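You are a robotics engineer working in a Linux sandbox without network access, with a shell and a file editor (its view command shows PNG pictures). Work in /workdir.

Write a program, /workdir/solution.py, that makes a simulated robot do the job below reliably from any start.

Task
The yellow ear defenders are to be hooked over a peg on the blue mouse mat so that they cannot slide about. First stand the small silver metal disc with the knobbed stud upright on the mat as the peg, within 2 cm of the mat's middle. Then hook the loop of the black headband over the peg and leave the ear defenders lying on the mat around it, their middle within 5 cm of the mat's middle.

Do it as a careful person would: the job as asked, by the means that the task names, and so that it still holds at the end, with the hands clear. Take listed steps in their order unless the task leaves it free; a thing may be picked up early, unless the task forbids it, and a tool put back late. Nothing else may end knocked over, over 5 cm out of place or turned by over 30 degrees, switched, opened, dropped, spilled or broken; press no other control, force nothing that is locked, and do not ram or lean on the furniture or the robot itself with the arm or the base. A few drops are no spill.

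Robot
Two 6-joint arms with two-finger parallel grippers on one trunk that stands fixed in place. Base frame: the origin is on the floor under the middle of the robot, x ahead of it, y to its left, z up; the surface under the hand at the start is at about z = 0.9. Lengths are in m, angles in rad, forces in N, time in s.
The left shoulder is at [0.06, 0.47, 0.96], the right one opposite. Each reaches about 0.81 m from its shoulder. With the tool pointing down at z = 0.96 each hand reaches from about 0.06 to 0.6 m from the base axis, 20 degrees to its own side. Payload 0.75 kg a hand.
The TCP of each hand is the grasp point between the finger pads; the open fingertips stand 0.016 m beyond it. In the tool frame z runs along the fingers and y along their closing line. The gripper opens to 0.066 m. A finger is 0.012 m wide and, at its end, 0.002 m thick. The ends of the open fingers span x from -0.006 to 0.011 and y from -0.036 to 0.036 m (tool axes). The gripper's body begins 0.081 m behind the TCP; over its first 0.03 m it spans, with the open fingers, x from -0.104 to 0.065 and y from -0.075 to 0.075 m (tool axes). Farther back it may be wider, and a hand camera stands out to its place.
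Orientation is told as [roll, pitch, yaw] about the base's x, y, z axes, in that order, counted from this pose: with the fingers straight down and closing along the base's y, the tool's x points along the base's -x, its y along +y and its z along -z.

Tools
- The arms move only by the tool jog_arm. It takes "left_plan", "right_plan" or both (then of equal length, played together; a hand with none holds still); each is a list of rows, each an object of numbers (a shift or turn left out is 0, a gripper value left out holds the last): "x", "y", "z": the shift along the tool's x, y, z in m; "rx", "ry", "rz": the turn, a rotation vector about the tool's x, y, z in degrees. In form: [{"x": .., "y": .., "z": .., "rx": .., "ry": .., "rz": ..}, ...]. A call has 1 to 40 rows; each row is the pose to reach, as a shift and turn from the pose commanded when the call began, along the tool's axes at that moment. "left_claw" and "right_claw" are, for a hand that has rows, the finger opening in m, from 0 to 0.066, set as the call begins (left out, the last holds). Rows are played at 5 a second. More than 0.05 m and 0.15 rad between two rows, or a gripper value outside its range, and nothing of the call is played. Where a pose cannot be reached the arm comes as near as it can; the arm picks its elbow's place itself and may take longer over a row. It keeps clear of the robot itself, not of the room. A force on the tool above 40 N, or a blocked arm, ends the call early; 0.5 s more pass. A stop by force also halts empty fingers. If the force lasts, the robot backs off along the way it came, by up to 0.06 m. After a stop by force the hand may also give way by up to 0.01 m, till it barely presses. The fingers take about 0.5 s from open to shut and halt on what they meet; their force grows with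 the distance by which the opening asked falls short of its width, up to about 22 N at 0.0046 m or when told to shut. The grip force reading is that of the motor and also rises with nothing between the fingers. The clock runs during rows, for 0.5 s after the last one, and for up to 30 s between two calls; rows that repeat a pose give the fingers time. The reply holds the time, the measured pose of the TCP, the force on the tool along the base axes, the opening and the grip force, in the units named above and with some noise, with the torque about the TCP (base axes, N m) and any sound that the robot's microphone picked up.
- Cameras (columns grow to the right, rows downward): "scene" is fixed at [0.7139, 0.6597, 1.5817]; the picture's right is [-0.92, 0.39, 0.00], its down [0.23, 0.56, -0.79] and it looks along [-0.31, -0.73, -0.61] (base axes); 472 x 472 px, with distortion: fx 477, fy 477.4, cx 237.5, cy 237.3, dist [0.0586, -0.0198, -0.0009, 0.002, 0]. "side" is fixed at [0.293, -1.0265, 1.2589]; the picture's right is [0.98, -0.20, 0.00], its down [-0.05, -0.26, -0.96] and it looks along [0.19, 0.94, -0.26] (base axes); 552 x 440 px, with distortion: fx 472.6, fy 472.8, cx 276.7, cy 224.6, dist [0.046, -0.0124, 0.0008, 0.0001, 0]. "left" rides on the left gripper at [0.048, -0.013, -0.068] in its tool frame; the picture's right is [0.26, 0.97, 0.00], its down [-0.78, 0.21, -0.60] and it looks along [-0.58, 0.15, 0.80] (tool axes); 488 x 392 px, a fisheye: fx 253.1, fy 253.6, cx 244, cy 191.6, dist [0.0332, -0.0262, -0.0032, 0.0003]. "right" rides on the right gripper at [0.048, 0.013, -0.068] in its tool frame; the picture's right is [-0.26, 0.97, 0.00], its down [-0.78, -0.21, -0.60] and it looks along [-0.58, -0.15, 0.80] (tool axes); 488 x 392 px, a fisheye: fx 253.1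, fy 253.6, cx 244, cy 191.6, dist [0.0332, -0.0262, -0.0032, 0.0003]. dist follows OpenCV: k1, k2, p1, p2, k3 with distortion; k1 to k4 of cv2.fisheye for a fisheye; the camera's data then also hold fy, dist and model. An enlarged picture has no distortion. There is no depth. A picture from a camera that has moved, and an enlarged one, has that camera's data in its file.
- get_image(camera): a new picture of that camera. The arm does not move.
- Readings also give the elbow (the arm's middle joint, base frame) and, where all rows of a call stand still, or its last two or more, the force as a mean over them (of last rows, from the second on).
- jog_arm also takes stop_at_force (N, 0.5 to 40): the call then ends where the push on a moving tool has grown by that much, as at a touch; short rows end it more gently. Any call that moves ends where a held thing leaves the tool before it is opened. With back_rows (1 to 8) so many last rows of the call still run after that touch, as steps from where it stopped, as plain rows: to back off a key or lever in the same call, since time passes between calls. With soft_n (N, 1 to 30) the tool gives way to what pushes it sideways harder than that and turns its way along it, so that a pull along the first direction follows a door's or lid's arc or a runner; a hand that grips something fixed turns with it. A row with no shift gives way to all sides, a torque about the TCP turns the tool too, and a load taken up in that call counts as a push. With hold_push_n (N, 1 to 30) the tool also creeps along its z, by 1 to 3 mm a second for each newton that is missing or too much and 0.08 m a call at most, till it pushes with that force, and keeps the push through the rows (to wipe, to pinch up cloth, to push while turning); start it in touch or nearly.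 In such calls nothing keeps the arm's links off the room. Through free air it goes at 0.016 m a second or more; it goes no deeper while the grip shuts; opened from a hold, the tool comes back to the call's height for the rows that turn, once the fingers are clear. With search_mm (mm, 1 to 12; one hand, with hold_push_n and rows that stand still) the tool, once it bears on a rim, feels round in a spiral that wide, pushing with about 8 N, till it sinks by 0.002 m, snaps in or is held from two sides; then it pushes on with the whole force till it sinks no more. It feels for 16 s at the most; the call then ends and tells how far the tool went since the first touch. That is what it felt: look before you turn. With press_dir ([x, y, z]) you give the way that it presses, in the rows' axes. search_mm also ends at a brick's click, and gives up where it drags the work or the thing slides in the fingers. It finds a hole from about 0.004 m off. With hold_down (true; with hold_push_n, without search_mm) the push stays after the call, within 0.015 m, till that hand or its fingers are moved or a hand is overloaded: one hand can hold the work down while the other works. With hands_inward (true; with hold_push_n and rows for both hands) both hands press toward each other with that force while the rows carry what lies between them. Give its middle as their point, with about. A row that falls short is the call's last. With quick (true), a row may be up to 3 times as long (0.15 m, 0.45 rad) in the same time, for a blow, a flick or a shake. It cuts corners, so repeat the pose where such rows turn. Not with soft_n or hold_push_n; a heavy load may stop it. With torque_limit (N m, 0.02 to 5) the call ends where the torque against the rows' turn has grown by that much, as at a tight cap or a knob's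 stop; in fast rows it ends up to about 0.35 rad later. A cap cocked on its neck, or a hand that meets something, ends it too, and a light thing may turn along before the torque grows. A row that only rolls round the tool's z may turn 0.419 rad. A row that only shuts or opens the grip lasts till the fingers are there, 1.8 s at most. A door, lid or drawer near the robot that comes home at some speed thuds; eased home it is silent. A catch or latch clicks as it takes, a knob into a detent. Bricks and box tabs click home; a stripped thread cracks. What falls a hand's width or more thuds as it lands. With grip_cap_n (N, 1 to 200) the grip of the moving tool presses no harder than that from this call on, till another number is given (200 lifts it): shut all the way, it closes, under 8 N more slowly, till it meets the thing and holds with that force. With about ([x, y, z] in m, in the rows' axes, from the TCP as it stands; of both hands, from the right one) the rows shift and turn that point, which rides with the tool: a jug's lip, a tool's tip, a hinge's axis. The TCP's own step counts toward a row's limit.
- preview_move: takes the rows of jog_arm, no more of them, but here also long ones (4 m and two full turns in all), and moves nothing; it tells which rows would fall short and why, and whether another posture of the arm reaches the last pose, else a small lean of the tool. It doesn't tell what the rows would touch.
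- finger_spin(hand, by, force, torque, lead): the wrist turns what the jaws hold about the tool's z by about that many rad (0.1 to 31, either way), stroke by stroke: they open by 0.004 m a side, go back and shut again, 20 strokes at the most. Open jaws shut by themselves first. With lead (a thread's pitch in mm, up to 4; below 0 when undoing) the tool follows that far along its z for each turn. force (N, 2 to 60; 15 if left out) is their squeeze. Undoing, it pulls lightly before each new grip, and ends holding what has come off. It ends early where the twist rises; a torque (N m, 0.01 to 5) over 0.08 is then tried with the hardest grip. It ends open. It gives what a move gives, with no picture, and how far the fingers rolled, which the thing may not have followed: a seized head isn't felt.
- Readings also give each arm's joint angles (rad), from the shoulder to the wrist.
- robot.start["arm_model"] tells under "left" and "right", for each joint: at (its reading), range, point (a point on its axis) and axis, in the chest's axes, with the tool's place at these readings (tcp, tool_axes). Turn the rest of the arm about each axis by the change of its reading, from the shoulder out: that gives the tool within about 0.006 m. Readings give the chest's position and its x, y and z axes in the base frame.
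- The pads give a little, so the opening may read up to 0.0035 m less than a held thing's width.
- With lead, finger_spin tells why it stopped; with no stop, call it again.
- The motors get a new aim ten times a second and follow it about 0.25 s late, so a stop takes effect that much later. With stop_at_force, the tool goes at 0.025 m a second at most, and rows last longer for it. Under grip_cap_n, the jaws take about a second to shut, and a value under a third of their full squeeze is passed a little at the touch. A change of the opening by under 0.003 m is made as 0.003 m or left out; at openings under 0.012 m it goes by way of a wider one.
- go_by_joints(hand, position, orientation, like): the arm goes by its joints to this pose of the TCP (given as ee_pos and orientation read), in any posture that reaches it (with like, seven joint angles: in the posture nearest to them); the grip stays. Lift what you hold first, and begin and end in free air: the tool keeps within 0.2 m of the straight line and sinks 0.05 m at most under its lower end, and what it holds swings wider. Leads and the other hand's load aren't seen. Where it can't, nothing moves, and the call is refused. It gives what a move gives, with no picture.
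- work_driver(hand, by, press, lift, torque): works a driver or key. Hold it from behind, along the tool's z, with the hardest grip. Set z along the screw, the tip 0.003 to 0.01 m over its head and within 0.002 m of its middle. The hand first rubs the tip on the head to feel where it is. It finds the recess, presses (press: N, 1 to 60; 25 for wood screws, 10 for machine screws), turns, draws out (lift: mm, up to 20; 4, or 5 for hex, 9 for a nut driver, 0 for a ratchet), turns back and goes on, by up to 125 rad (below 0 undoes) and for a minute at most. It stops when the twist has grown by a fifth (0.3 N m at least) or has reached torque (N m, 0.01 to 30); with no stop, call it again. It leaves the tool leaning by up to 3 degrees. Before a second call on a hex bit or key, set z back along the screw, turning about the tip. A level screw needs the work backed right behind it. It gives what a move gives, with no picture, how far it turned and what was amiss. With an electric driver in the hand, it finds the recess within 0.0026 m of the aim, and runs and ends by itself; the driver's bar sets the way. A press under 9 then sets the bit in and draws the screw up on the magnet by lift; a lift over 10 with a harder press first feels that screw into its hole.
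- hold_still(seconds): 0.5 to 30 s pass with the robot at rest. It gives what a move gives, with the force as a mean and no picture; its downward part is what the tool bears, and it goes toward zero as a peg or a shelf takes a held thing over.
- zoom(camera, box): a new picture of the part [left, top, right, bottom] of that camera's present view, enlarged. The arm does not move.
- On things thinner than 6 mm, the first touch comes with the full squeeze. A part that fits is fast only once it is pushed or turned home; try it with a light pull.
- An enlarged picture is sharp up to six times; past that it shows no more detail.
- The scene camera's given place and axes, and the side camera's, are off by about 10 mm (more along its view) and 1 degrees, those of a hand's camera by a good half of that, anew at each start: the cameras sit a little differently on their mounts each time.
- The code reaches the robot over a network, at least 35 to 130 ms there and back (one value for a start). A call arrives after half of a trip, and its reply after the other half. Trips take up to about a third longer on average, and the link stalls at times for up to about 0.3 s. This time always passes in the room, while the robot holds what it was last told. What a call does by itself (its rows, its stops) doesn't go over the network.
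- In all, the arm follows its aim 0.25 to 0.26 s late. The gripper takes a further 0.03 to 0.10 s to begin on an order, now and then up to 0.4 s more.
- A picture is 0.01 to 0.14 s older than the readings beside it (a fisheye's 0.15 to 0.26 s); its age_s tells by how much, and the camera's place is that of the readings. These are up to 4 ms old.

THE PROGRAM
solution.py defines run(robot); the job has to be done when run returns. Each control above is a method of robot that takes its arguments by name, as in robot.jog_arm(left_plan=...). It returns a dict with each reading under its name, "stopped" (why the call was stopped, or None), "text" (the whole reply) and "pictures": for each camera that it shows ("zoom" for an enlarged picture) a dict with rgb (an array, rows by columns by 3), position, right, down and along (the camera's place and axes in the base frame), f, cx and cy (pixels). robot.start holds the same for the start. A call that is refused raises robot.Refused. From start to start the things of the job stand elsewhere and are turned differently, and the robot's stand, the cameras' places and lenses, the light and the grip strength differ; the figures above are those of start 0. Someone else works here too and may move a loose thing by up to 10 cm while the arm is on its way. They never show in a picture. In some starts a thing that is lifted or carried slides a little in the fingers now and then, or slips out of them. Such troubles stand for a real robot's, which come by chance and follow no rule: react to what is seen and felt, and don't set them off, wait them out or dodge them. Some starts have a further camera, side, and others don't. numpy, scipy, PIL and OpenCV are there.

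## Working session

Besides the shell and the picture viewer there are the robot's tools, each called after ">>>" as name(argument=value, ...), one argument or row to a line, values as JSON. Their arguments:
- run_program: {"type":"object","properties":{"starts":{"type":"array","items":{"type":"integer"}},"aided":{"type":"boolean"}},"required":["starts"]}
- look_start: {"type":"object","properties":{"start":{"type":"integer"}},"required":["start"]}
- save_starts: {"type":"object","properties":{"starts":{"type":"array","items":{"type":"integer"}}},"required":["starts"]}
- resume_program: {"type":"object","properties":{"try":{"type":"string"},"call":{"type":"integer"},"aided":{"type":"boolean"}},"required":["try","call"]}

Start 0 reads:
time: 0.0
left_ee_pos: [0.2876, 0.0412, 1.0936]
left_orientation: [0.012, 0.007, -0.002]
left_wrist_force: [-1.0, 1.7, -1.0]
left_wrist_torque: [-0.02, -0.01, -0.05]
left_grip_width: 0.066
left_gripper_force: 0.1
left_joint angles: [1.082, 0.557, 0.0, 0.639, 0.0, 1.96, 1.08]
left_elbow: [0.1581, 0.285, 1.183]
right_ee_pos: [0.2979, -0.1912, 1.0957]
right_orientation: [-0.008, 0.009, 0.002]
right_wrist_force: [1.4, 0.6, 0.0]
right_wrist_torque: [-0.01, 0.0, 0.03]
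right_grip_width: 0.066
right_gripper_force: 0.0
right_joint angles: [0.864, 0.04, 0.0, 1.403, 0.002, 1.71, 0.86]
right_elbow: [0.106, -0.4161, 1.2571]
chest position: [0.0001, -0.0001, 0.9601]
chest axes: [[1.0, -0.0002, 0.0], [0.0002, 1.0, 0.0], [0.0, 0.0, 1.0]]
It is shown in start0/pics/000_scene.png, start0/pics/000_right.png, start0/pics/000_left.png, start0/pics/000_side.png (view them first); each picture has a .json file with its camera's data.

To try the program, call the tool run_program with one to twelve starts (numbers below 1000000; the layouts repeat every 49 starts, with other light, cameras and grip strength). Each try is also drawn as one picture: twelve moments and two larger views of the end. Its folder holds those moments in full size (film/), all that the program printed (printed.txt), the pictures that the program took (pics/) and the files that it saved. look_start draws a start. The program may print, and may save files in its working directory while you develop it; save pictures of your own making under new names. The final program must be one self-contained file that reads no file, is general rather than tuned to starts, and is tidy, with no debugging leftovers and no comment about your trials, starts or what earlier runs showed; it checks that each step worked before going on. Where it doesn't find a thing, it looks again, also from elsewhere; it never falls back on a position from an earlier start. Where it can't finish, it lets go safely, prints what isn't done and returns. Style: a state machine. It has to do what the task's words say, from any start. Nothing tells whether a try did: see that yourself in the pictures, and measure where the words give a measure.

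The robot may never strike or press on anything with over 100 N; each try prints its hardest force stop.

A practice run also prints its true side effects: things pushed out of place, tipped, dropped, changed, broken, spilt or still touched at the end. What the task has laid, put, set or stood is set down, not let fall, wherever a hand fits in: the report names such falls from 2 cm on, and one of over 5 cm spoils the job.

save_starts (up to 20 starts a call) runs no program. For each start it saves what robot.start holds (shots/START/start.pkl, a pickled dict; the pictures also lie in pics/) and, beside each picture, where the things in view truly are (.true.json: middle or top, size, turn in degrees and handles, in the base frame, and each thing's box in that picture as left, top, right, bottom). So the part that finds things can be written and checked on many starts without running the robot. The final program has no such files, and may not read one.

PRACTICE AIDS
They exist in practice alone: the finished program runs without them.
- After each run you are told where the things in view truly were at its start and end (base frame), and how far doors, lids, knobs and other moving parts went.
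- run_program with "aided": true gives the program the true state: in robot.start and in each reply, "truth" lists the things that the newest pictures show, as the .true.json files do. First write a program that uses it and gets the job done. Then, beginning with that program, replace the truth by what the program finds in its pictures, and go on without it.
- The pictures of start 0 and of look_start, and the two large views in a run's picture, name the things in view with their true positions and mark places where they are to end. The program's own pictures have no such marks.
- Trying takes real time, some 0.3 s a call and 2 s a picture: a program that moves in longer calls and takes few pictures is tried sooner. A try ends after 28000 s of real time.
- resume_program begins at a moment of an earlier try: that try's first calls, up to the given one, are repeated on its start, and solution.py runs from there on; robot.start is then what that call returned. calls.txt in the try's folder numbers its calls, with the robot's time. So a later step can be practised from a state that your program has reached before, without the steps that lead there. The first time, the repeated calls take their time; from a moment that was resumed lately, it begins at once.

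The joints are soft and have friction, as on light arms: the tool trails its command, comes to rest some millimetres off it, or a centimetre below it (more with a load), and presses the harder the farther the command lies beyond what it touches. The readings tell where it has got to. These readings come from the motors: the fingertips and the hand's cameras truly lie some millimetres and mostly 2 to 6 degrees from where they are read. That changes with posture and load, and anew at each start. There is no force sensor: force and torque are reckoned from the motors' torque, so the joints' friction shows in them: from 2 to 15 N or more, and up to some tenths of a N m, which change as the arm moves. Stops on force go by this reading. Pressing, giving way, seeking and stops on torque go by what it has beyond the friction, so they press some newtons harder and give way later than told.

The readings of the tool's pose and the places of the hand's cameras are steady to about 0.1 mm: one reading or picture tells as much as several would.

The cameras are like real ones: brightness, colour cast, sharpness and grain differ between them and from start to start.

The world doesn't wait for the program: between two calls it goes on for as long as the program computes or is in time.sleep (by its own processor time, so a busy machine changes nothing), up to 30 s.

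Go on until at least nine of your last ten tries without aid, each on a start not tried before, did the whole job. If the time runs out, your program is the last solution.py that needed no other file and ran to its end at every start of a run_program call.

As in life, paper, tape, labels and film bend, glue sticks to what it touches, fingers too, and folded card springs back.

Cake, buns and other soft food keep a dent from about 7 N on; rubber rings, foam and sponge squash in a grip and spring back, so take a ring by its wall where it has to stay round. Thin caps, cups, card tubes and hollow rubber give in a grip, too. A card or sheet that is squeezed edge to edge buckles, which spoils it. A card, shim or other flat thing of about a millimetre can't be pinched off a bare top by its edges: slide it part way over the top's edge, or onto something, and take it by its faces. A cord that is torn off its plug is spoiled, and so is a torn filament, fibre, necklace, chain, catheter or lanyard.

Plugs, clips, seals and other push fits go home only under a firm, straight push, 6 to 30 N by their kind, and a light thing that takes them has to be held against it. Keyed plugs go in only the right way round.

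```bash
cd /workdir; ls -laR . | head -50; cat start0/pics/*.json; nproc; free -g; python3 -V; pip list 2>/dev/null
```

```text
.:
total 16
drwxr-xr-x  4 agent agent 4096 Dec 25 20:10 .
drwxr-xr-x 22 root  root  4096 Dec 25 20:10 ..
drwxr-xr-x  2 agent agent 4096 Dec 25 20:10 pics
drwxr-xr-x  3 agent agent 4096 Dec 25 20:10 start0

./pics:
total 8
drwxr-xr-x 2 agent agent 4096 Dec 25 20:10 .
drwxr-xr-x 4 agent agent 4096 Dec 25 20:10 ..

./start0:
total 12
drwxr-xr-x 3 agent agent 4096 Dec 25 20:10 .
drwxr-xr-x 4 agent agent 4096 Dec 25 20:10 ..
drwxr-xr-x 2 agent agent 4096 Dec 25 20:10 pics

./start0/pics:
total 1088
drwxr-xr-x 2 agent agent   4096 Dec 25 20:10 .
drwxr-xr-x 3 agent agent   4096 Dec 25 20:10 ..
-rw-r--r-- 1 agent agent    274 Jan  1  1970 000_left.json
-rw-r--r-- 1 agent agent 235234 Jan  1  1970 000_left.png
-rw-r--r-- 1 agent agent    276 Jan  1  1970 000_right.json
-rw-r--r-- 1 agent agent 219676 Jan  1  1970 000_right.png
-rw-r--r-- 1 agent agent    273 Jan  1  1970 000_scene.json
-rw-r--r-- 1 agent agent 274693 Jan  1  1970 000_scene.png
-rw-r--r-- 1 agent agent    275 Jan  1  1970 000_side.json
-rw-r--r-- 1 agent agent 349810 Jan  1  1970 000_side.png
{"position": [0.2413, 0.0288, 1.1615], "right": [-0.255, 0.9669, 0.0126], "down": [0.7801, 0.1981, 0.5934], "along": [0.5713, 0.1611, -0.8048], "f": 253.1, "cx": 244.0, "cy": 191.6, "fy": 253.6, "dist": [0.0332, -0.0262, -0.0032, 0.0003], "model": "fisheye", "age_s": 0.173}{"position": [0.2498, -0.1782, 1.1631], "right": [0.2543, 0.9671, -0.0108], "down": [0.7813, -0.1988, 0.5916], "along": [0.57, -0.1589, -0.8061], "f": 253.1, "cx": 244.0, "cy": 191.6, "fy": 253.6, "dist": [0.0332, -0.0262, -0.0032, 0.0003], "model": "fisheye", "age_s": 0.234}{"position": [0.7139, 0.6597, 1.5817], "right": [-0.9224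, 0.3862, 0.0], "down": [0.2345, 0.56, -0.7946], "along": [-0.3069, -0.733, -0.6071], "f": 477.0, "cx": 237.5, "cy": 237.3, "fy": 477.4, "dist": [0.0586, -0.0198, -0.0009, 0.002, 0], "model": "radial", "age_s": 0.069}{"position": [0.293, -1.0265, 1.2589], "right": [0.9795, -0.2017, 0.0], "down": [-0.0532, -0.2582, -0.9646], "along": [0.1945, 0.9448, -0.2636], "f": 472.6, "cx": 276.7, "cy": 224.6, "fy": 472.8, "dist": [0.046, -0.0124, 0.0008, 0.0001, 0], "model": "radial", "age_s": 0.066}2
               total        used        free      shared  buff/cache   available
Mem:               3           0           3           0           0           3
Swap:              0           0           0
Python 3.13.15
```

View /workdir/start0/pics/000_scene.png

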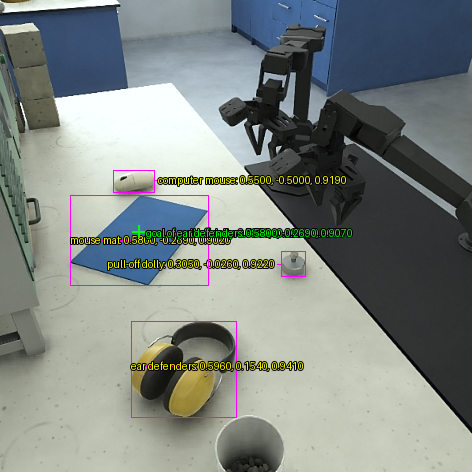

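View /workdir/start0/pics/000_right.png

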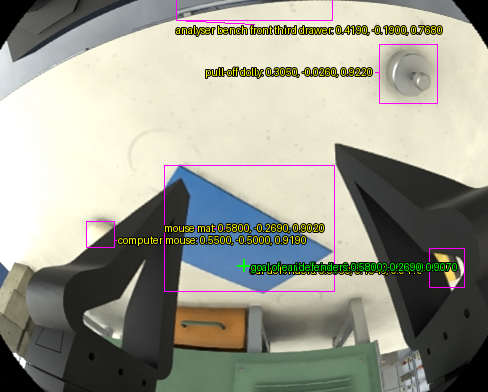

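View /workdir/start0/pics/000_left.png

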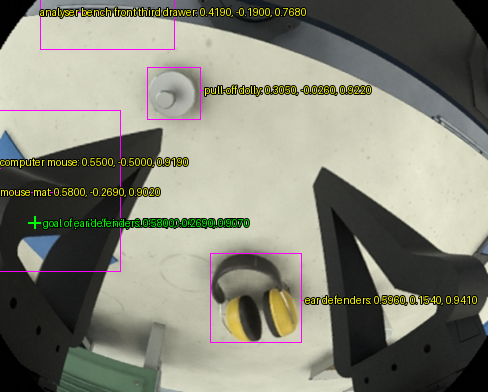

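View /workdir/start0/pics/000_side.png

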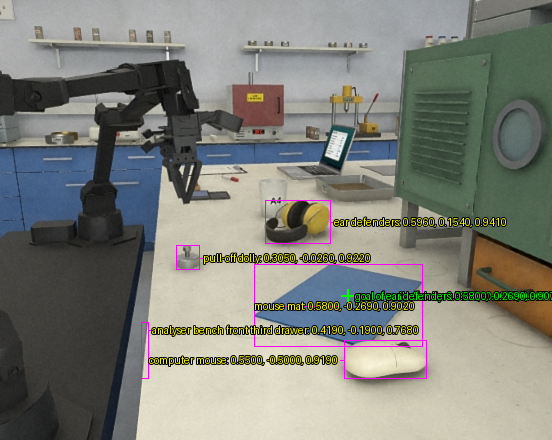

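>>> save_starts(
  starts=[0,1,2,3,4,5,6,7,8,9,10,11,12,13,14,15,16,17,18,19],
)

```text
shots/0: start.pkl, pics/000_scene.true.json, pics/000_right.true.json, pics/000_left.true.json, pics/000_side.true.json
shots/1: start.pkl, pics/000_scene.true.json, pics/000_right.true.json, pics/000_left.true.json, pics/000_side.true.json
shots/2: start.pkl, pics/000_scene.true.json, pics/000_right.true.json, pics/000_left.true.json, pics/000_side.true.json
shots/3: start.pkl, pics/000_scene.true.json, pics/000_right.true.json, pics/000_left.true.json, pics/000_side.true.json
shots/4: start.pkl, pics/000_scene.true.json, pics/000_right.true.json, pics/000_left.true.json, pics/000_side.true.json
shots/5: start.pkl, pics/000_scene.true.json, pics/000_right.true.json, pics/000_left.true.json, pics/000_side.true.json
shots/6: start.pkl, pics/000_scene.true.json, pics/000_right.true.json, pics/000_left.true.json, pics/000_side.true.json
shots/7: start.pkl, pics/000_scene.true.json, pics/000_right.true.json, pics/000_left.true.json, pics/000_side.true.json
shots/8: start.pkl, pics/000_scene.true.json, pics/000_right.true.json, pics/000_left.true.json, pics/000_side.true.json
shots/9: start.pkl, pics/000_scene.true.json, pics/000_right.true.json, pics/000_left.true.json, pics/000_side.true.json
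shots/10: start.pkl, pics/000_scene.true.json, pics/000_right.true.json, pics/000_left.true.json, pics/000_side.true.json
shots/11: start.pkl, pics/000_scene.true.json, pics/000_right.true.json, pics/000_left.true.json, pics/000_side.true.json
shots/12: start.pkl, pics/000_scene.true.json, pics/000_right.true.json, pics/000_left.true.json, pics/000_side.true.json
shots/13: start.pkl, pics/000_scene.true.json, pics/000_right.true.json, pics/000_left.true.json, pics/000_side.true.json
shots/14: start.pkl, pics/000_scene.true.json, pics/000_right.true.json, pics/000_left.true.json, pics/000_side.true.json
shots/15: start.pkl, pics/000_scene.true.json, pics/000_right.true.json, pics/000_left.true.json, pics/000_side.true.json
shots/16: start.pkl, pics/000_scene.true.json, pics/000_right.true.json, pics/000_left.true.json, pics/000_side.true.json
shots/17: start.pkl, pics/000_scene.true.json, pics/000_right.true.json, pics/000_left.true.json, pics/000_side.true.json
shots/18: start.pkl, pics/000_scene.true.json, pics/000_right.true.json, pics/000_left.true.json, pics/000_side.true.json
shots/19: start.pkl, pics/000_scene.true.json, pics/000_right.true.json, pics/000_left.true.json, pics/000_side.true.json
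```

```bash
cd /workdir; ls shots/0 shots/0/pics; cat shots/0/pics/000_scene.true.json; echo; python3 -c "
import pickle,numpy as np
s=pickle.load(open('shots/0/start.pkl','rb'))
for k,v in s.items():
    if k=='pictures':
        for c,p in v.items(): print(c,{a:(b if a!='rgb' else b.shape) for a,b in p.items()})
    else: print(k,repr(v))
import scipy,cv2,PIL; print(np.__version__,scipy.__version__,cv2.__version__,PIL.__version__)
"; python3 -c "import matplotlib" ; python3 -c "import torch"; python3 -c "import sklearn"; which gcc g++ cc
```

```text
shots/0:
pics
start.pkl

shots/0/pics:
000_left.json
000_left.png
000_left.true.json
000_right.json
000_right.png
000_right.true.json
000_scene.json
000_scene.png
000_scene.true.json
000_side.json
000_side.png
000_side.true.json
{"time_s": 0.0, "things": [{"name": "pull-off dolly", "centre": [0.305, -0.026, 0.922], "size": [0.05, 0.05, 0.044], "yaw": -17.0, "tilt": 0, "foot_top_z": [0.9, 0.944], "box": [281, 251, 305, 276]}, {"name": "mouse mat", "centre": [0.58, -0.269, 0.902], "size": [0.3, 0.2, 0.004], "yaw": -134.0, "tilt": 0, "foot_top_z": [0.9, 0.904], "box": [70, 195, 208, 285]}, {"name": "ear defenders", "centre": [0.596, 0.154, 0.941], "size": [0.126, 0.191, 0.082], "yaw": 127.0, "tilt": 0, "foot_top_z": [0.9, 0.982], "handles": [[0.524, 0.1, 0.917]], "box": [131, 321, 236, 417]}, {"name": "analyser bench front third drawer", "centre": [0.419, -0.19, 0.768], "handles": [[0.218, -0.19, 0.799]], "moves": "slides", "axis": [-1.0, 0.0, 0.0], "now": 0.0, "shut_open": [0.0, 0.38]}, {"name": "computer mouse", "centre": [0.55, -0.5, 0.919], "size": [0.063, 0.112, 0.038], "yaw": -90.0, "tilt": 0, "foot_top_z": [0.9, 0.938], "box": [113, 170, 154, 192]}]}
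stopped None
text 'time: 0.0\nleft_ee_pos: [0.2876, 0.0412, 1.0936]\nleft_orientation: [0.012, 0.007, -0.002]\nleft_wrist_force: [-1.0, 1.7, -1.0]\nleft_wrist_torque: [-0.02, -0.01, -0.05]\nleft_grip_width: 0.066\nleft_gripper_force: 0.1\nleft_joint angles: [1.082, 0.557, 0.0, 0.639, 0.0, 1.96, 1.08]\nleft_elbow: [0.1581, 0.285, 1.183]\nright_ee_pos: [0.2979, -0.1912, 1.0957]\nright_orientation: [-0.008, 0.009, 0.002]\nright_wrist_force: [1.4, 0.6, 0.0]\nright_wrist_torque: [-0.01, 0.0, 0.03]\nright_grip_width: 0.066\nright_gripper_force: 0.0\nright_joint angles: [0.864, 0.04, 0.0, 1.403, 0.002, 1.71, 0.86]\nright_elbow: [0.106, -0.4161, 1.2571]\nchest position: [0.0001, -0.0001, 0.9601]\nchest axes: [[1.0, -0.0002, 0.0], [0.0002, 1.0, 0.0], [0.0, 0.0, 1.0]]'
time 0.0
left_ee_pos [0.2876, 0.0412, 1.0936]
left_orientation [0.012, 0.007, -0.002]
left_wrist_force [-1.0, 1.7, -1.0]
left_wrist_torque [-0.02, -0.01, -0.05]
left_grip_width 0.066
left_gripper_force 0.1
left_joint angles [1.082, 0.557, 0.0, 0.639, 0.0, 1.96, 1.08]
left_elbow [0.1581, 0.285, 1.183]
right_ee_pos [0.2979, -0.1912, 1.0957]
right_orientation [-0.008, 0.009, 0.002]
right_wrist_force [1.4, 0.6, 0.0]
right_wrist_torque [-0.01, 0.0, 0.03]
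right_grip_width 0.066
right_gripper_force 0.0
right_joint angles [0.864, 0.04, 0.0, 1.403, 0.002, 1.71, 0.86]
right_elbow [0.106, -0.4161, 1.2571]
chest position [0.0001, -0.0001, 0.9601]
chest axes [[1.0, -0.0002, 0.0], [0.0002, 1.0, 0.0], [0.0, 0.0, 1.0]]
scene {'position': array([0.7139, 0.6597, 1.5817]), 'right': array([-0.9224,  0.3862,  0.    ]), 'down': array([ 0.2345,  0.56  , -0.7946]), 'along': array([-0.3069, -0.733 , -0.6071]), 'f': 477.0, 'cx': 237.5, 'cy': 237.3, 'fy': 477.4, 'dist': array([ 0.0586, -0.0198, -0.0009,  0.002 ,  0.    ]), 'model': 'radial', 'age_s': 0.069, 'rgb': (472, 472, 3)}
right {'position': array([ 0.2498, -0.1782,  1.1631]), 'right': array([ 0.2543,  0.9671, -0.0108]), 'down': array([ 0.7813, -0.1988,  0.5916]), 'along': array([ 0.57  , -0.1589, -0.8061]), 'f': 253.1, 'cx': 244.0, 'cy': 191.6, 'fy': 253.6, 'dist': array([ 0.0332, -0.0262, -0.0032,  0.0003]), 'model': 'fisheye', 'age_s': 0.234, 'rgb': (392, 488, 3)}
left {'position': array([0.2413, 0.0288, 1.1615]), 'right': array([-0.255 ,  0.9669,  0.0126]), 'down': array([0.7801, 0.1981, 0.5934]), 'along': array([ 0.5713,  0.1611, -0.8048]), 'f': 253.1, 'cx': 244.0, 'cy': 191.6, 'fy': 253.6, 'dist': array([ 0.0332, -0.0262, -0.0032,  0.0003]), 'model': 'fisheye', 'age_s': 0.173, 'rgb': (392, 488, 3)}
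side {'position': array([ 0.293 , -1.0265,  1.2589]), 'right': array([ 0.9795, -0.2017,  0.    ]), 'down': array([-0.0532, -0.2582, -0.9646]), 'along': array([ 0.1945,  0.9448, -0.2636]), 'f': 472.6, 'cx': 276.7, 'cy': 224.6, 'fy': 472.8, 'dist': array([ 0.046 , -0.0124,  0.0008,  0.0001,  0.    ]), 'model': 'radial', 'age_s': 0.066, 'rgb': (440, 552, 3)}
arm_model {'left': {'at': [1.0821, 0.55641, 0.0, 0.63931, 0.00087, 1.96053, 1.08088], 'range': [[-3.05433, 3.05433], [-1.81514, 1.22173], [0.0, 0.0], [0.03491, 3.10669], [-3.05433, 3.05433], [-1.8326, 2.19911], [-3.05433, 3.05433]], 'point': [[0.06, 0.47, -0.0481], [0.06, 0.47, 0.0], [0.06, 0.47, 0.0], [0.1581, 0.2855, 0.2233], [0.2455, 0.1211, 0.2966], [0.2891, 0.039, 0.3332], [0.2884, 0.0403, 0.2285]], 'axis': [[0.0, 0.0, -1.0], [0.883, 0.4694, 0.0], [0.0, 0.0, 0.0], [0.883, 0.4694, 0.0], [-0.4368, 0.8216, -0.3664], [0.8831, 0.4692, -0.0008], [0.0075, -0.0125, 0.9999]], 'slides': [False, False, False, False, False, False, False], 'tcp': [0.2877, 0.0415, 0.1335], 'tool_axes': [[-1.0, 0.0008, 0.0067], [0.0009, 0.9999, 0.0125], [-0.0067, 0.0125, -0.9999]]}, 'right': {'at': [0.86307, 0.03944, 0.0, 1.40394, 0.00227, 1.7099, 0.86097], 'range': [[-3.05433, 3.05433], [-1.81514, 1.22173], [0.0, 0.0], [0.03491, 3.10669], [-3.05433, 3.05433], [-1.8326, 2.19911], [-3.05433, 3.05433]], 'point': [[0.06, -0.47, -0.048], [0.06, -0.47, 0.0], [0.06, -0.47, 0.0], [0.1064, -0.4158, 0.2974], [0.2353, -0.2651, 0.3229], [0.2998, -0.1897, 0.3356], [0.2989, -0.1905, 0.2308]], 'axis': [[0.0, 0.0, 1.0], [-0.7598, 0.6501, 0.0], [0.0, 0.0, 0.0], [-0.7598, 0.6501, 0.0], [0.6448, 0.7537, 0.1272], [-0.76, 0.6499, 0.0022], [-0.0092, -0.0074, -0.9999]], 'slides': [False, False, False, False, False, False, False], 'tcp': [0.298, -0.1912, 0.1358], 'tool_axes':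 [[-1.0, -0.0016, 0.0085], [-0.0016, 1.0, -0.0074], [-0.0084, -0.0074, -0.9999]]}}
2.3.5 1.16.1 4.12.0 12.3.0Traceback (most recent call last):
  File "<string>", line 1, in <module>
    import matplotlib
ModuleNotFoundError: No module named 'matplotlib'
Traceback (most recent call last):
  File "<string>", line 1, in <module>
    import torch
ModuleNotFoundError: No module named 'torch'
Traceback (most recent call last):
  File "<string>", line 1, in <module>
    import sklearn
ModuleNotFoundError: No module named 'sklearn'
which: no gcc in (/usr/local/sbin:/usr/local/bin:/usr/sbin:/usr/bin:/sbin:/bin)
which: no g++ in (/usr/local/sbin:/usr/local/bin:/usr/sbin:/usr/bin:/sbin:/bin)
which: no cc in (/usr/local/sbin:/usr/local/bin:/usr/sbin:/usr/bin:/sbin:/bin)
```

>>> save_starts(
  starts=[20,21,22,23,24,25,26,27,28,29,30,31,32,33,34,35,36,37,38,39],
)

```text
shots/20: start.pkl, pics/000_scene.true.json, pics/000_right.true.json, pics/000_left.true.json, pics/000_side.true.json
shots/21: start.pkl, pics/000_scene.true.json, pics/000_right.true.json, pics/000_left.true.json, pics/000_side.true.json
shots/22: start.pkl, pics/000_scene.true.json, pics/000_right.true.json, pics/000_left.true.json, pics/000_side.true.json
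shots/23: start.pkl, pics/000_scene.true.json, pics/000_right.true.json, pics/000_left.true.json, pics/000_side.true.json
shots/24: start.pkl, pics/000_scene.true.json, pics/000_right.true.json, pics/000_left.true.json, pics/000_side.true.json
shots/25: start.pkl, pics/000_scene.true.json, pics/000_right.true.json, pics/000_left.true.json, pics/000_side.true.json
shots/26: start.pkl, pics/000_scene.true.json, pics/000_right.true.json, pics/000_left.true.json, pics/000_side.true.json
shots/27: start.pkl, pics/000_scene.true.json, pics/000_right.true.json, pics/000_left.true.json, pics/000_side.true.json
shots/28: start.pkl, pics/000_scene.true.json, pics/000_right.true.json, pics/000_left.true.json, pics/000_side.true.json
shots/29: start.pkl, pics/000_scene.true.json, pics/000_right.true.json, pics/000_left.true.json, pics/000_side.true.json
shots/30: start.pkl, pics/000_scene.true.json, pics/000_right.true.json, pics/000_left.true.json, pics/000_side.true.json
shots/31: start.pkl, pics/000_scene.true.json, pics/000_right.true.json, pics/000_left.true.json, pics/000_side.true.json
shots/32: start.pkl, pics/000_scene.true.json, pics/000_right.true.json, pics/000_left.true.json, pics/000_side.true.json
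shots/33: start.pkl, pics/000_scene.true.json, pics/000_right.true.json, pics/000_left.true.json, pics/000_side.true.json
shots/34: start.pkl, pics/000_scene.true.json, pics/000_right.true.json, pics/000_left.true.json, pics/000_side.true.json
shots/35: start.pkl, pics/000_scene.true.json, pics/000_right.true.json, pics/000_left.true.json, pics/000_side.true.json
shots/36: start.pkl, pics/000_scene.true.json, pics/000_right.true.json, pics/000_left.true.json, pics/000_side.true.json
shots/37: start.pkl, pics/000_scene.true.json, pics/000_right.true.json, pics/000_left.true.json, pics/000_side.true.json
shots/38: start.pkl, pics/000_scene.true.json, pics/000_right.true.json, pics/000_left.true.json, pics/000_side.true.json
shots/39: start.pkl, pics/000_scene.true.json, pics/000_right.true.json, pics/000_left.true.json, pics/000_side.true.json
```

```bash
cd /workdir; cat > summ.py <<'E'
import json,glob,pickle,numpy as np
for i in range(40):
    s=pickle.load(open(f'shots/{i}/start.pkl','rb'))
    T={}
    for f in glob.glob(f'shots/{i}/pics/*.true.json'):
        for t in json.load(open(f))['things']: T[t['name']]=t
    out=f"{i:2d} "
    for n in ['pull-off dolly','mouse mat','ear defenders','computer mouse']:
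        t=T.pop(n,None)
        out+= f"{n[:5]} {t['centre']} y{t['yaw']:.0f} t{t['tilt']} | " if t else n+' none | '
    print(out,[ (n[:22]) for n in T if 'bench' not in n])
    if i<6: print('   ',s['left_ee_pos'],s['right_ee_pos'],s['chest position'],s['pictures']['scene']['position'],s['pictures'].get('side',{}).get('position'))
E
python3 summ.py
cat > mont.py <<'E'
import pickle,numpy as np,cv2,sys
for cam in ['scene','side','left','right']:
  for k in range(2):
    ims=[]
    for i in range(20*k,20*k+20):
        s=pickle.load(open(f'shots/{i}/start.pkl','rb'))
        im=s['pictures'][cam]['rgb'][:,:,::-1].copy() if cam in s['pictures'] else np.zeros((400,400,3),np.uint8)
        im=cv2.resize(im,(400,380 if cam=='scene' else 320),interpolation=cv2.INTER_AREA)
        cv2.putText(im,str(i),(5,25),0,0.8,(0,0,255),2)
        ims.append(im)
    cv2.imwrite(f'pics/m_{cam}{k}.png',np.vstack([np.hstack(ims[r*5:r*5+5]) for r in range(4)]))
E
python3 mont.py
```

```text
 0 pull- [0.305, -0.026, 0.922] y-17 t0 | mouse [0.58, -0.269, 0.902] y-134 t0 | ear d [0.596, 0.154, 0.941] y127 t0 | compu [0.55, -0.5, 0.919] y-90 t0 |  []
    [0.2876, 0.0412, 1.0936] [0.2979, -0.1912, 1.0957] [0.0001, -0.0001, 0.9601] [0.7139 0.6597 1.5817] [ 0.293  -1.0265  1.2589]
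 1 pull- [0.328, -0.172, 0.922] y81 t0 | mouse [0.554, -0.231, 0.902] y9 t0 | ear d [0.404, 0.044, 0.941] y179 t0 | compu [0.6, -0.55, 0.919] y-90 t0 |  ['gravel cup', 'ink pad', 'rubber stamp']
    [0.3968, 0.4693, 1.0925] [0.3977, -0.346, 1.0964] [0.0, 0.0001, 0.96] [1.044  0.1614 1.8053] [-0.4009 -0.3682  1.4348]
 2 pull- [0.333, -0.162, 0.922] y63 t0 | mouse [0.584, -0.165, 0.902] y-7 t0 | ear d [0.311, 0.107, 0.941] y61 t0 | computer mouse none |  ['gravel cup']
    [0.2892, 0.0289, 1.0936] [0.2829, -0.2131, 1.1434] [-0.0001, 0.0001, 0.96] [0.3723 0.5678 1.7053] [1.1113 0.3733 1.4148]
 3 pull- [0.261, 0.202, 0.922] y-140 t0 | mouse [0.378, -0.056, 0.902] y-11 t0 | ear d [0.476, 0.328, 0.941] y93 t0 | computer mouse none |  ['gravel cup']
    [0.3829, 0.2951, 1.0956] [0.2862, -0.0492, 1.0945] [0.0, 0.0, 0.9601] [0.9445 0.1781 1.6188] [0.3318 0.9311 1.2731]
 4 pull- [0.31, -0.04, 0.922] y-57 t0 | mouse [0.534, -0.229, 0.902] y-159 t0 | ear d [0.358, 0.203, 0.941] y15 t0 | computer mouse none |  []
    [0.2811, 0.0721, 1.12] [0.3013, -0.1866, 1.0955] [0.0001, -0.0, 0.96] [-0.3466 -0.5598  1.9861] [0.955  0.6443 1.3774]
 5 pull- [0.359, 0.022, 0.922] y169 t0 | mouse [0.619, -0.153, 0.902] y-174 t0 | ear d [0.652, 0.259, 0.941] y6 t0 | computer mouse none |  []
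    [0.2764, 0.0889, 1.0944] [0.2593, -0.13, 1.1326] [0.0, 0.0001, 0.9598] [ 0.2448 -0.6925  1.5803] [0.7284 0.8768 1.3557]
 6 pull- [0.301, 0.08, 0.922] y43 t0 | mouse [0.415, -0.294, 0.902] y7 t0 | ear d [0.497, 0.167, 0.941] y126 t0 | computer mouse none |  ['gravel cup']
 7 pull- [0.408, -0.096, 0.922] y42 t0 | mouse [0.503, -0.323, 0.902] y-170 t0 | ear d [0.42, 0.159, 0.941] y177 t0 | compu [0.6, -0.5, 0.919] y-90 t0 |  ['gravel cup']
 8 pull- [0.461, 0.128, 0.922] y-132 t0 | mouse [0.633, -0.159, 0.902] y54 t0 | ear d [0.679, 0.28, 0.941] y-16 t0 | computer mouse none |  ['ink pad', 'rubber stamp', 'gravel cup']
 9 pull- [0.286, -0.126, 0.922] y103 t0 | mouse [0.513, -0.233, 0.902] y-4 t0 | ear d [0.457, 0.197, 0.941] y-25 t0 | computer mouse none |  ['gravel cup']
10 pull- [0.26, -0.307, 0.922] y26 t0 | mouse [0.569, -0.258, 0.902] y152 t0 | ear d [0.461, 0.063, 0.941] y-101 t0 | compu [0.55, -0.5, 0.919] y-90 t0 |  ['gravel cup', 'ink pad', 'rubber stamp']
11 pull- [0.337, -0.084, 0.922] y172 t0 | mouse [0.674, -0.257, 0.902] y121 t0 | ear d [0.524, 0.12, 0.941] y-90 t0 | compu [0.55, -0.6, 0.919] y-90 t0 |  ['gravel cup']
12 pull- [0.427, 0.116, 0.922] y-173 t0 | mouse [0.482, -0.118, 0.902] y151 t0 | ear d [0.485, 0.289, 0.941] y164 t0 | computer mouse none |  ['gravel cup']
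13 pull- [0.506, -0.045, 0.922] y114 t0 | mouse [0.587, -0.306, 0.902] y28 t0 | ear d [0.707, 0.061, 0.941] y158 t0 | computer mouse none |  ['ink pad', 'gravel cup', 'rubber stamp']
14 pull- [0.297, 0.083, 0.922] y-132 t0 | mouse [0.468, 0.004, 0.902] y-88 t0 | ear d [0.568, 0.298, 0.941] y-22 t0 | compu [0.55, -0.2, 0.919] y-90 t0 |  ['gravel cup']
15 pull- [0.281, -0.171, 0.922] y138 t0 | mouse [0.583, -0.283, 0.902] y159 t0 | ear d [0.426, 0.002, 0.941] y165 t0 | compu [0.55, -0.5, 0.919] y-90 t0 |  ['gravel cup']
16 pull- [0.27, -0.23, 0.922] y11 t0 | mouse [0.423, -0.202, 0.902] y88 t0 | ear d [0.35, 0.089, 0.941] y19 t0 | compu [0.55, -0.5, 0.919] y-90 t0 |  ['gravel cup', 'ink pad', 'rubber stamp']
17 pull- [0.391, 0.062, 0.922] y-41 t0 | mouse [0.562, -0.184, 0.902] y-5 t0 | ear d [0.626, 0.182, 0.941] y-85 t0 | compu [0.65, -0.4, 0.919] y-90 t0 |  []
18 pull- [0.283, -0.137, 0.922] y-32 t0 | mouse [0.399, -0.294, 0.902] y-6 t0 | ear d [0.481, 0.02, 0.941] y-140 t0 | compu [0.55, -0.55, 0.919] y-90 t0 |  ['gravel cup']
19 pull- [0.269, -0.169, 0.922] y-88 t0 | mouse [0.583, -0.16, 0.902] y-154 t0 | ear d [0.466, 0.184, 0.941] y103 t0 | computer mouse none |  ['gravel cup']
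20 pull- [0.428, 0.007, 0.922] y25 t0 | mouse [0.428, -0.214, 0.902] y156 t0 | ear d [0.369, 0.244, 0.941] y10 t0 | computer mouse none |  ['gravel cup']
21 pull- [0.307, -0.038, 0.922] y38 t0 | mouse [0.561, -0.185, 0.902] y59 t0 | ear d [0.461, 0.19, 0.941] y98 t0 | compu [0.55, -0.5, 0.919] y-90 t0 |  ['gravel cup']
22 pull- [0.294, -0.117, 0.922] y-150 t0 | mouse [0.523, -0.311, 0.902] y-104 t0 | ear d [0.502, 0.05, 0.941] y122 t0 | compu [0.55, -0.55, 0.919] y-90 t0 |  ['gravel cup']
23 pull- [0.32, 0.138, 0.922] y47 t0 | mouse [0.523, -0.203, 0.902] y-17 t0 | ear d [0.447, 0.186, 0.941] y-178 t0 | computer mouse none |  ['gravel cup']
24 pull- [0.256, -0.259, 0.922] y-23 t0 | mouse [0.552, -0.226, 0.902] y26 t0 | ear d [0.333, 0.087, 0.941] y20 t0 | compu [0.55, -0.5, 0.919] y-90 t0 |  ['gravel cup', 'ink pad', 'rubber stamp']
25 pull- [0.291, -0.017, 0.922] y-26 t0 | mouse [0.589, -0.133, 0.902] y144 t0 | ear d [0.383, 0.139, 0.941] y-119 t0 | computer mouse none |  ['gravel cup']
26 pull- [0.346, -0.184, 0.922] y-83 t0 | mouse [0.587, -0.277, 0.902] y-66 t0 | ear d [0.336, 0.085, 0.941] y-5 t0 | compu [0.6, -0.5, 0.919] y-90 t0 |  ['gravel cup']
27 pull- [0.352, -0.015, 0.922] y64 t0 | mouse [0.574, -0.176, 0.902] y98 t0 | ear d [0.49, 0.208, 0.941] y-131 t0 | computer mouse none |  []
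28 pull- [0.422, -0.105, 0.922] y18 t0 | mouse [0.697, -0.24, 0.902] y72 t0 | ear d [0.548, 0.101, 0.941] y128 t0 | computer mouse none |  ['gravel cup']
29 pull- [0.384, -0.118, 0.922] y0 t0 | mouse [0.557, -0.195, 0.902] y-74 t0 | ear d [0.523, 0.212, 0.941] y57 t0 | computer mouse none |  ['gravel cup']
30 pull- [0.29, -0.125, 0.922] y56 t0 | mouse [0.521, -0.057, 0.902] y-80 t0 | ear d [0.413, 0.267, 0.941] y-61 t0 | computer mouse none |  ['gravel cup']
31 pull- [0.316, -0.074, 0.922] y150 t0 | mouse [0.564, -0.139, 0.902] y-116 t0 | ear d [0.553, 0.183, 0.941] y-67 t0 | computer mouse none |  ['gravel cup']
32 pull- [0.298, -0.196, 0.922] y113 t0 | mouse [0.528, -0.068, 0.902] y1 t0 | ear d [0.546, 0.134, 0.941] y78 t0 | compu [0.55, -0.45, 0.919] y-90 t0 |  ['gravel cup']
33 pull- [0.324, -0.204, 0.922] y-65 t0 | mouse [0.608, -0.228, 0.902] y96 t0 | ear d [0.377, 0.041, 0.941] y-157 t0 | computer mouse none |  ['gravel cup']
34 pull- [0.483, 0.069, 0.922] y-54 t0 | mouse [0.643, -0.152, 0.902] y-176 t0 | ear d [0.616, 0.186, 0.941] y-93 t0 | compu [0.55, -0.4, 0.919] y-90 t0 |  []
35 pull- [0.489, 0.057, 0.922] y-58 t0 | mouse [0.65, -0.185, 0.902] y-154 t0 | ear d [0.649, 0.19, 0.941] y-113 t0 | compu [0.6, -0.45, 0.919] y-90 t0 |  ['ink pad', 'rubber stamp', 'gravel cup', 'index card']
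36 pull- [0.272, -0.03, 0.922] y-133 t0 | mouse [0.56, -0.127, 0.902] y-164 t0 | ear d [0.475, 0.301, 0.941] y-14 t0 | computer mouse none |  []
37 pull- [0.307, 0.001, 0.922] y88 t0 | mouse [0.583, -0.121, 0.902] y-6 t0 | ear d [0.54, 0.19, 0.941] y-63 t0 | computer mouse none |  ['gravel cup']
38 pull- [0.463, 0.062, 0.922] y85 t0 | mouse [0.601, -0.217, 0.902] y48 t0 | ear d [0.632, 0.198, 0.941] y96 t0 | compu [0.55, -0.45, 0.919] y-90 t0 |  ['ink pad', 'rubber stamp', 'gravel cup', 'index card']
39 pull- [0.453, 0.008, 0.922] y-121 t0 | mouse [0.504, -0.223, 0.902] y32 t0 | ear d [0.478, 0.167, 0.941] y-44 t0 | computer mouse none |  ['ink pad', 'rubber stamp', 'gravel cup', 'index card']
```

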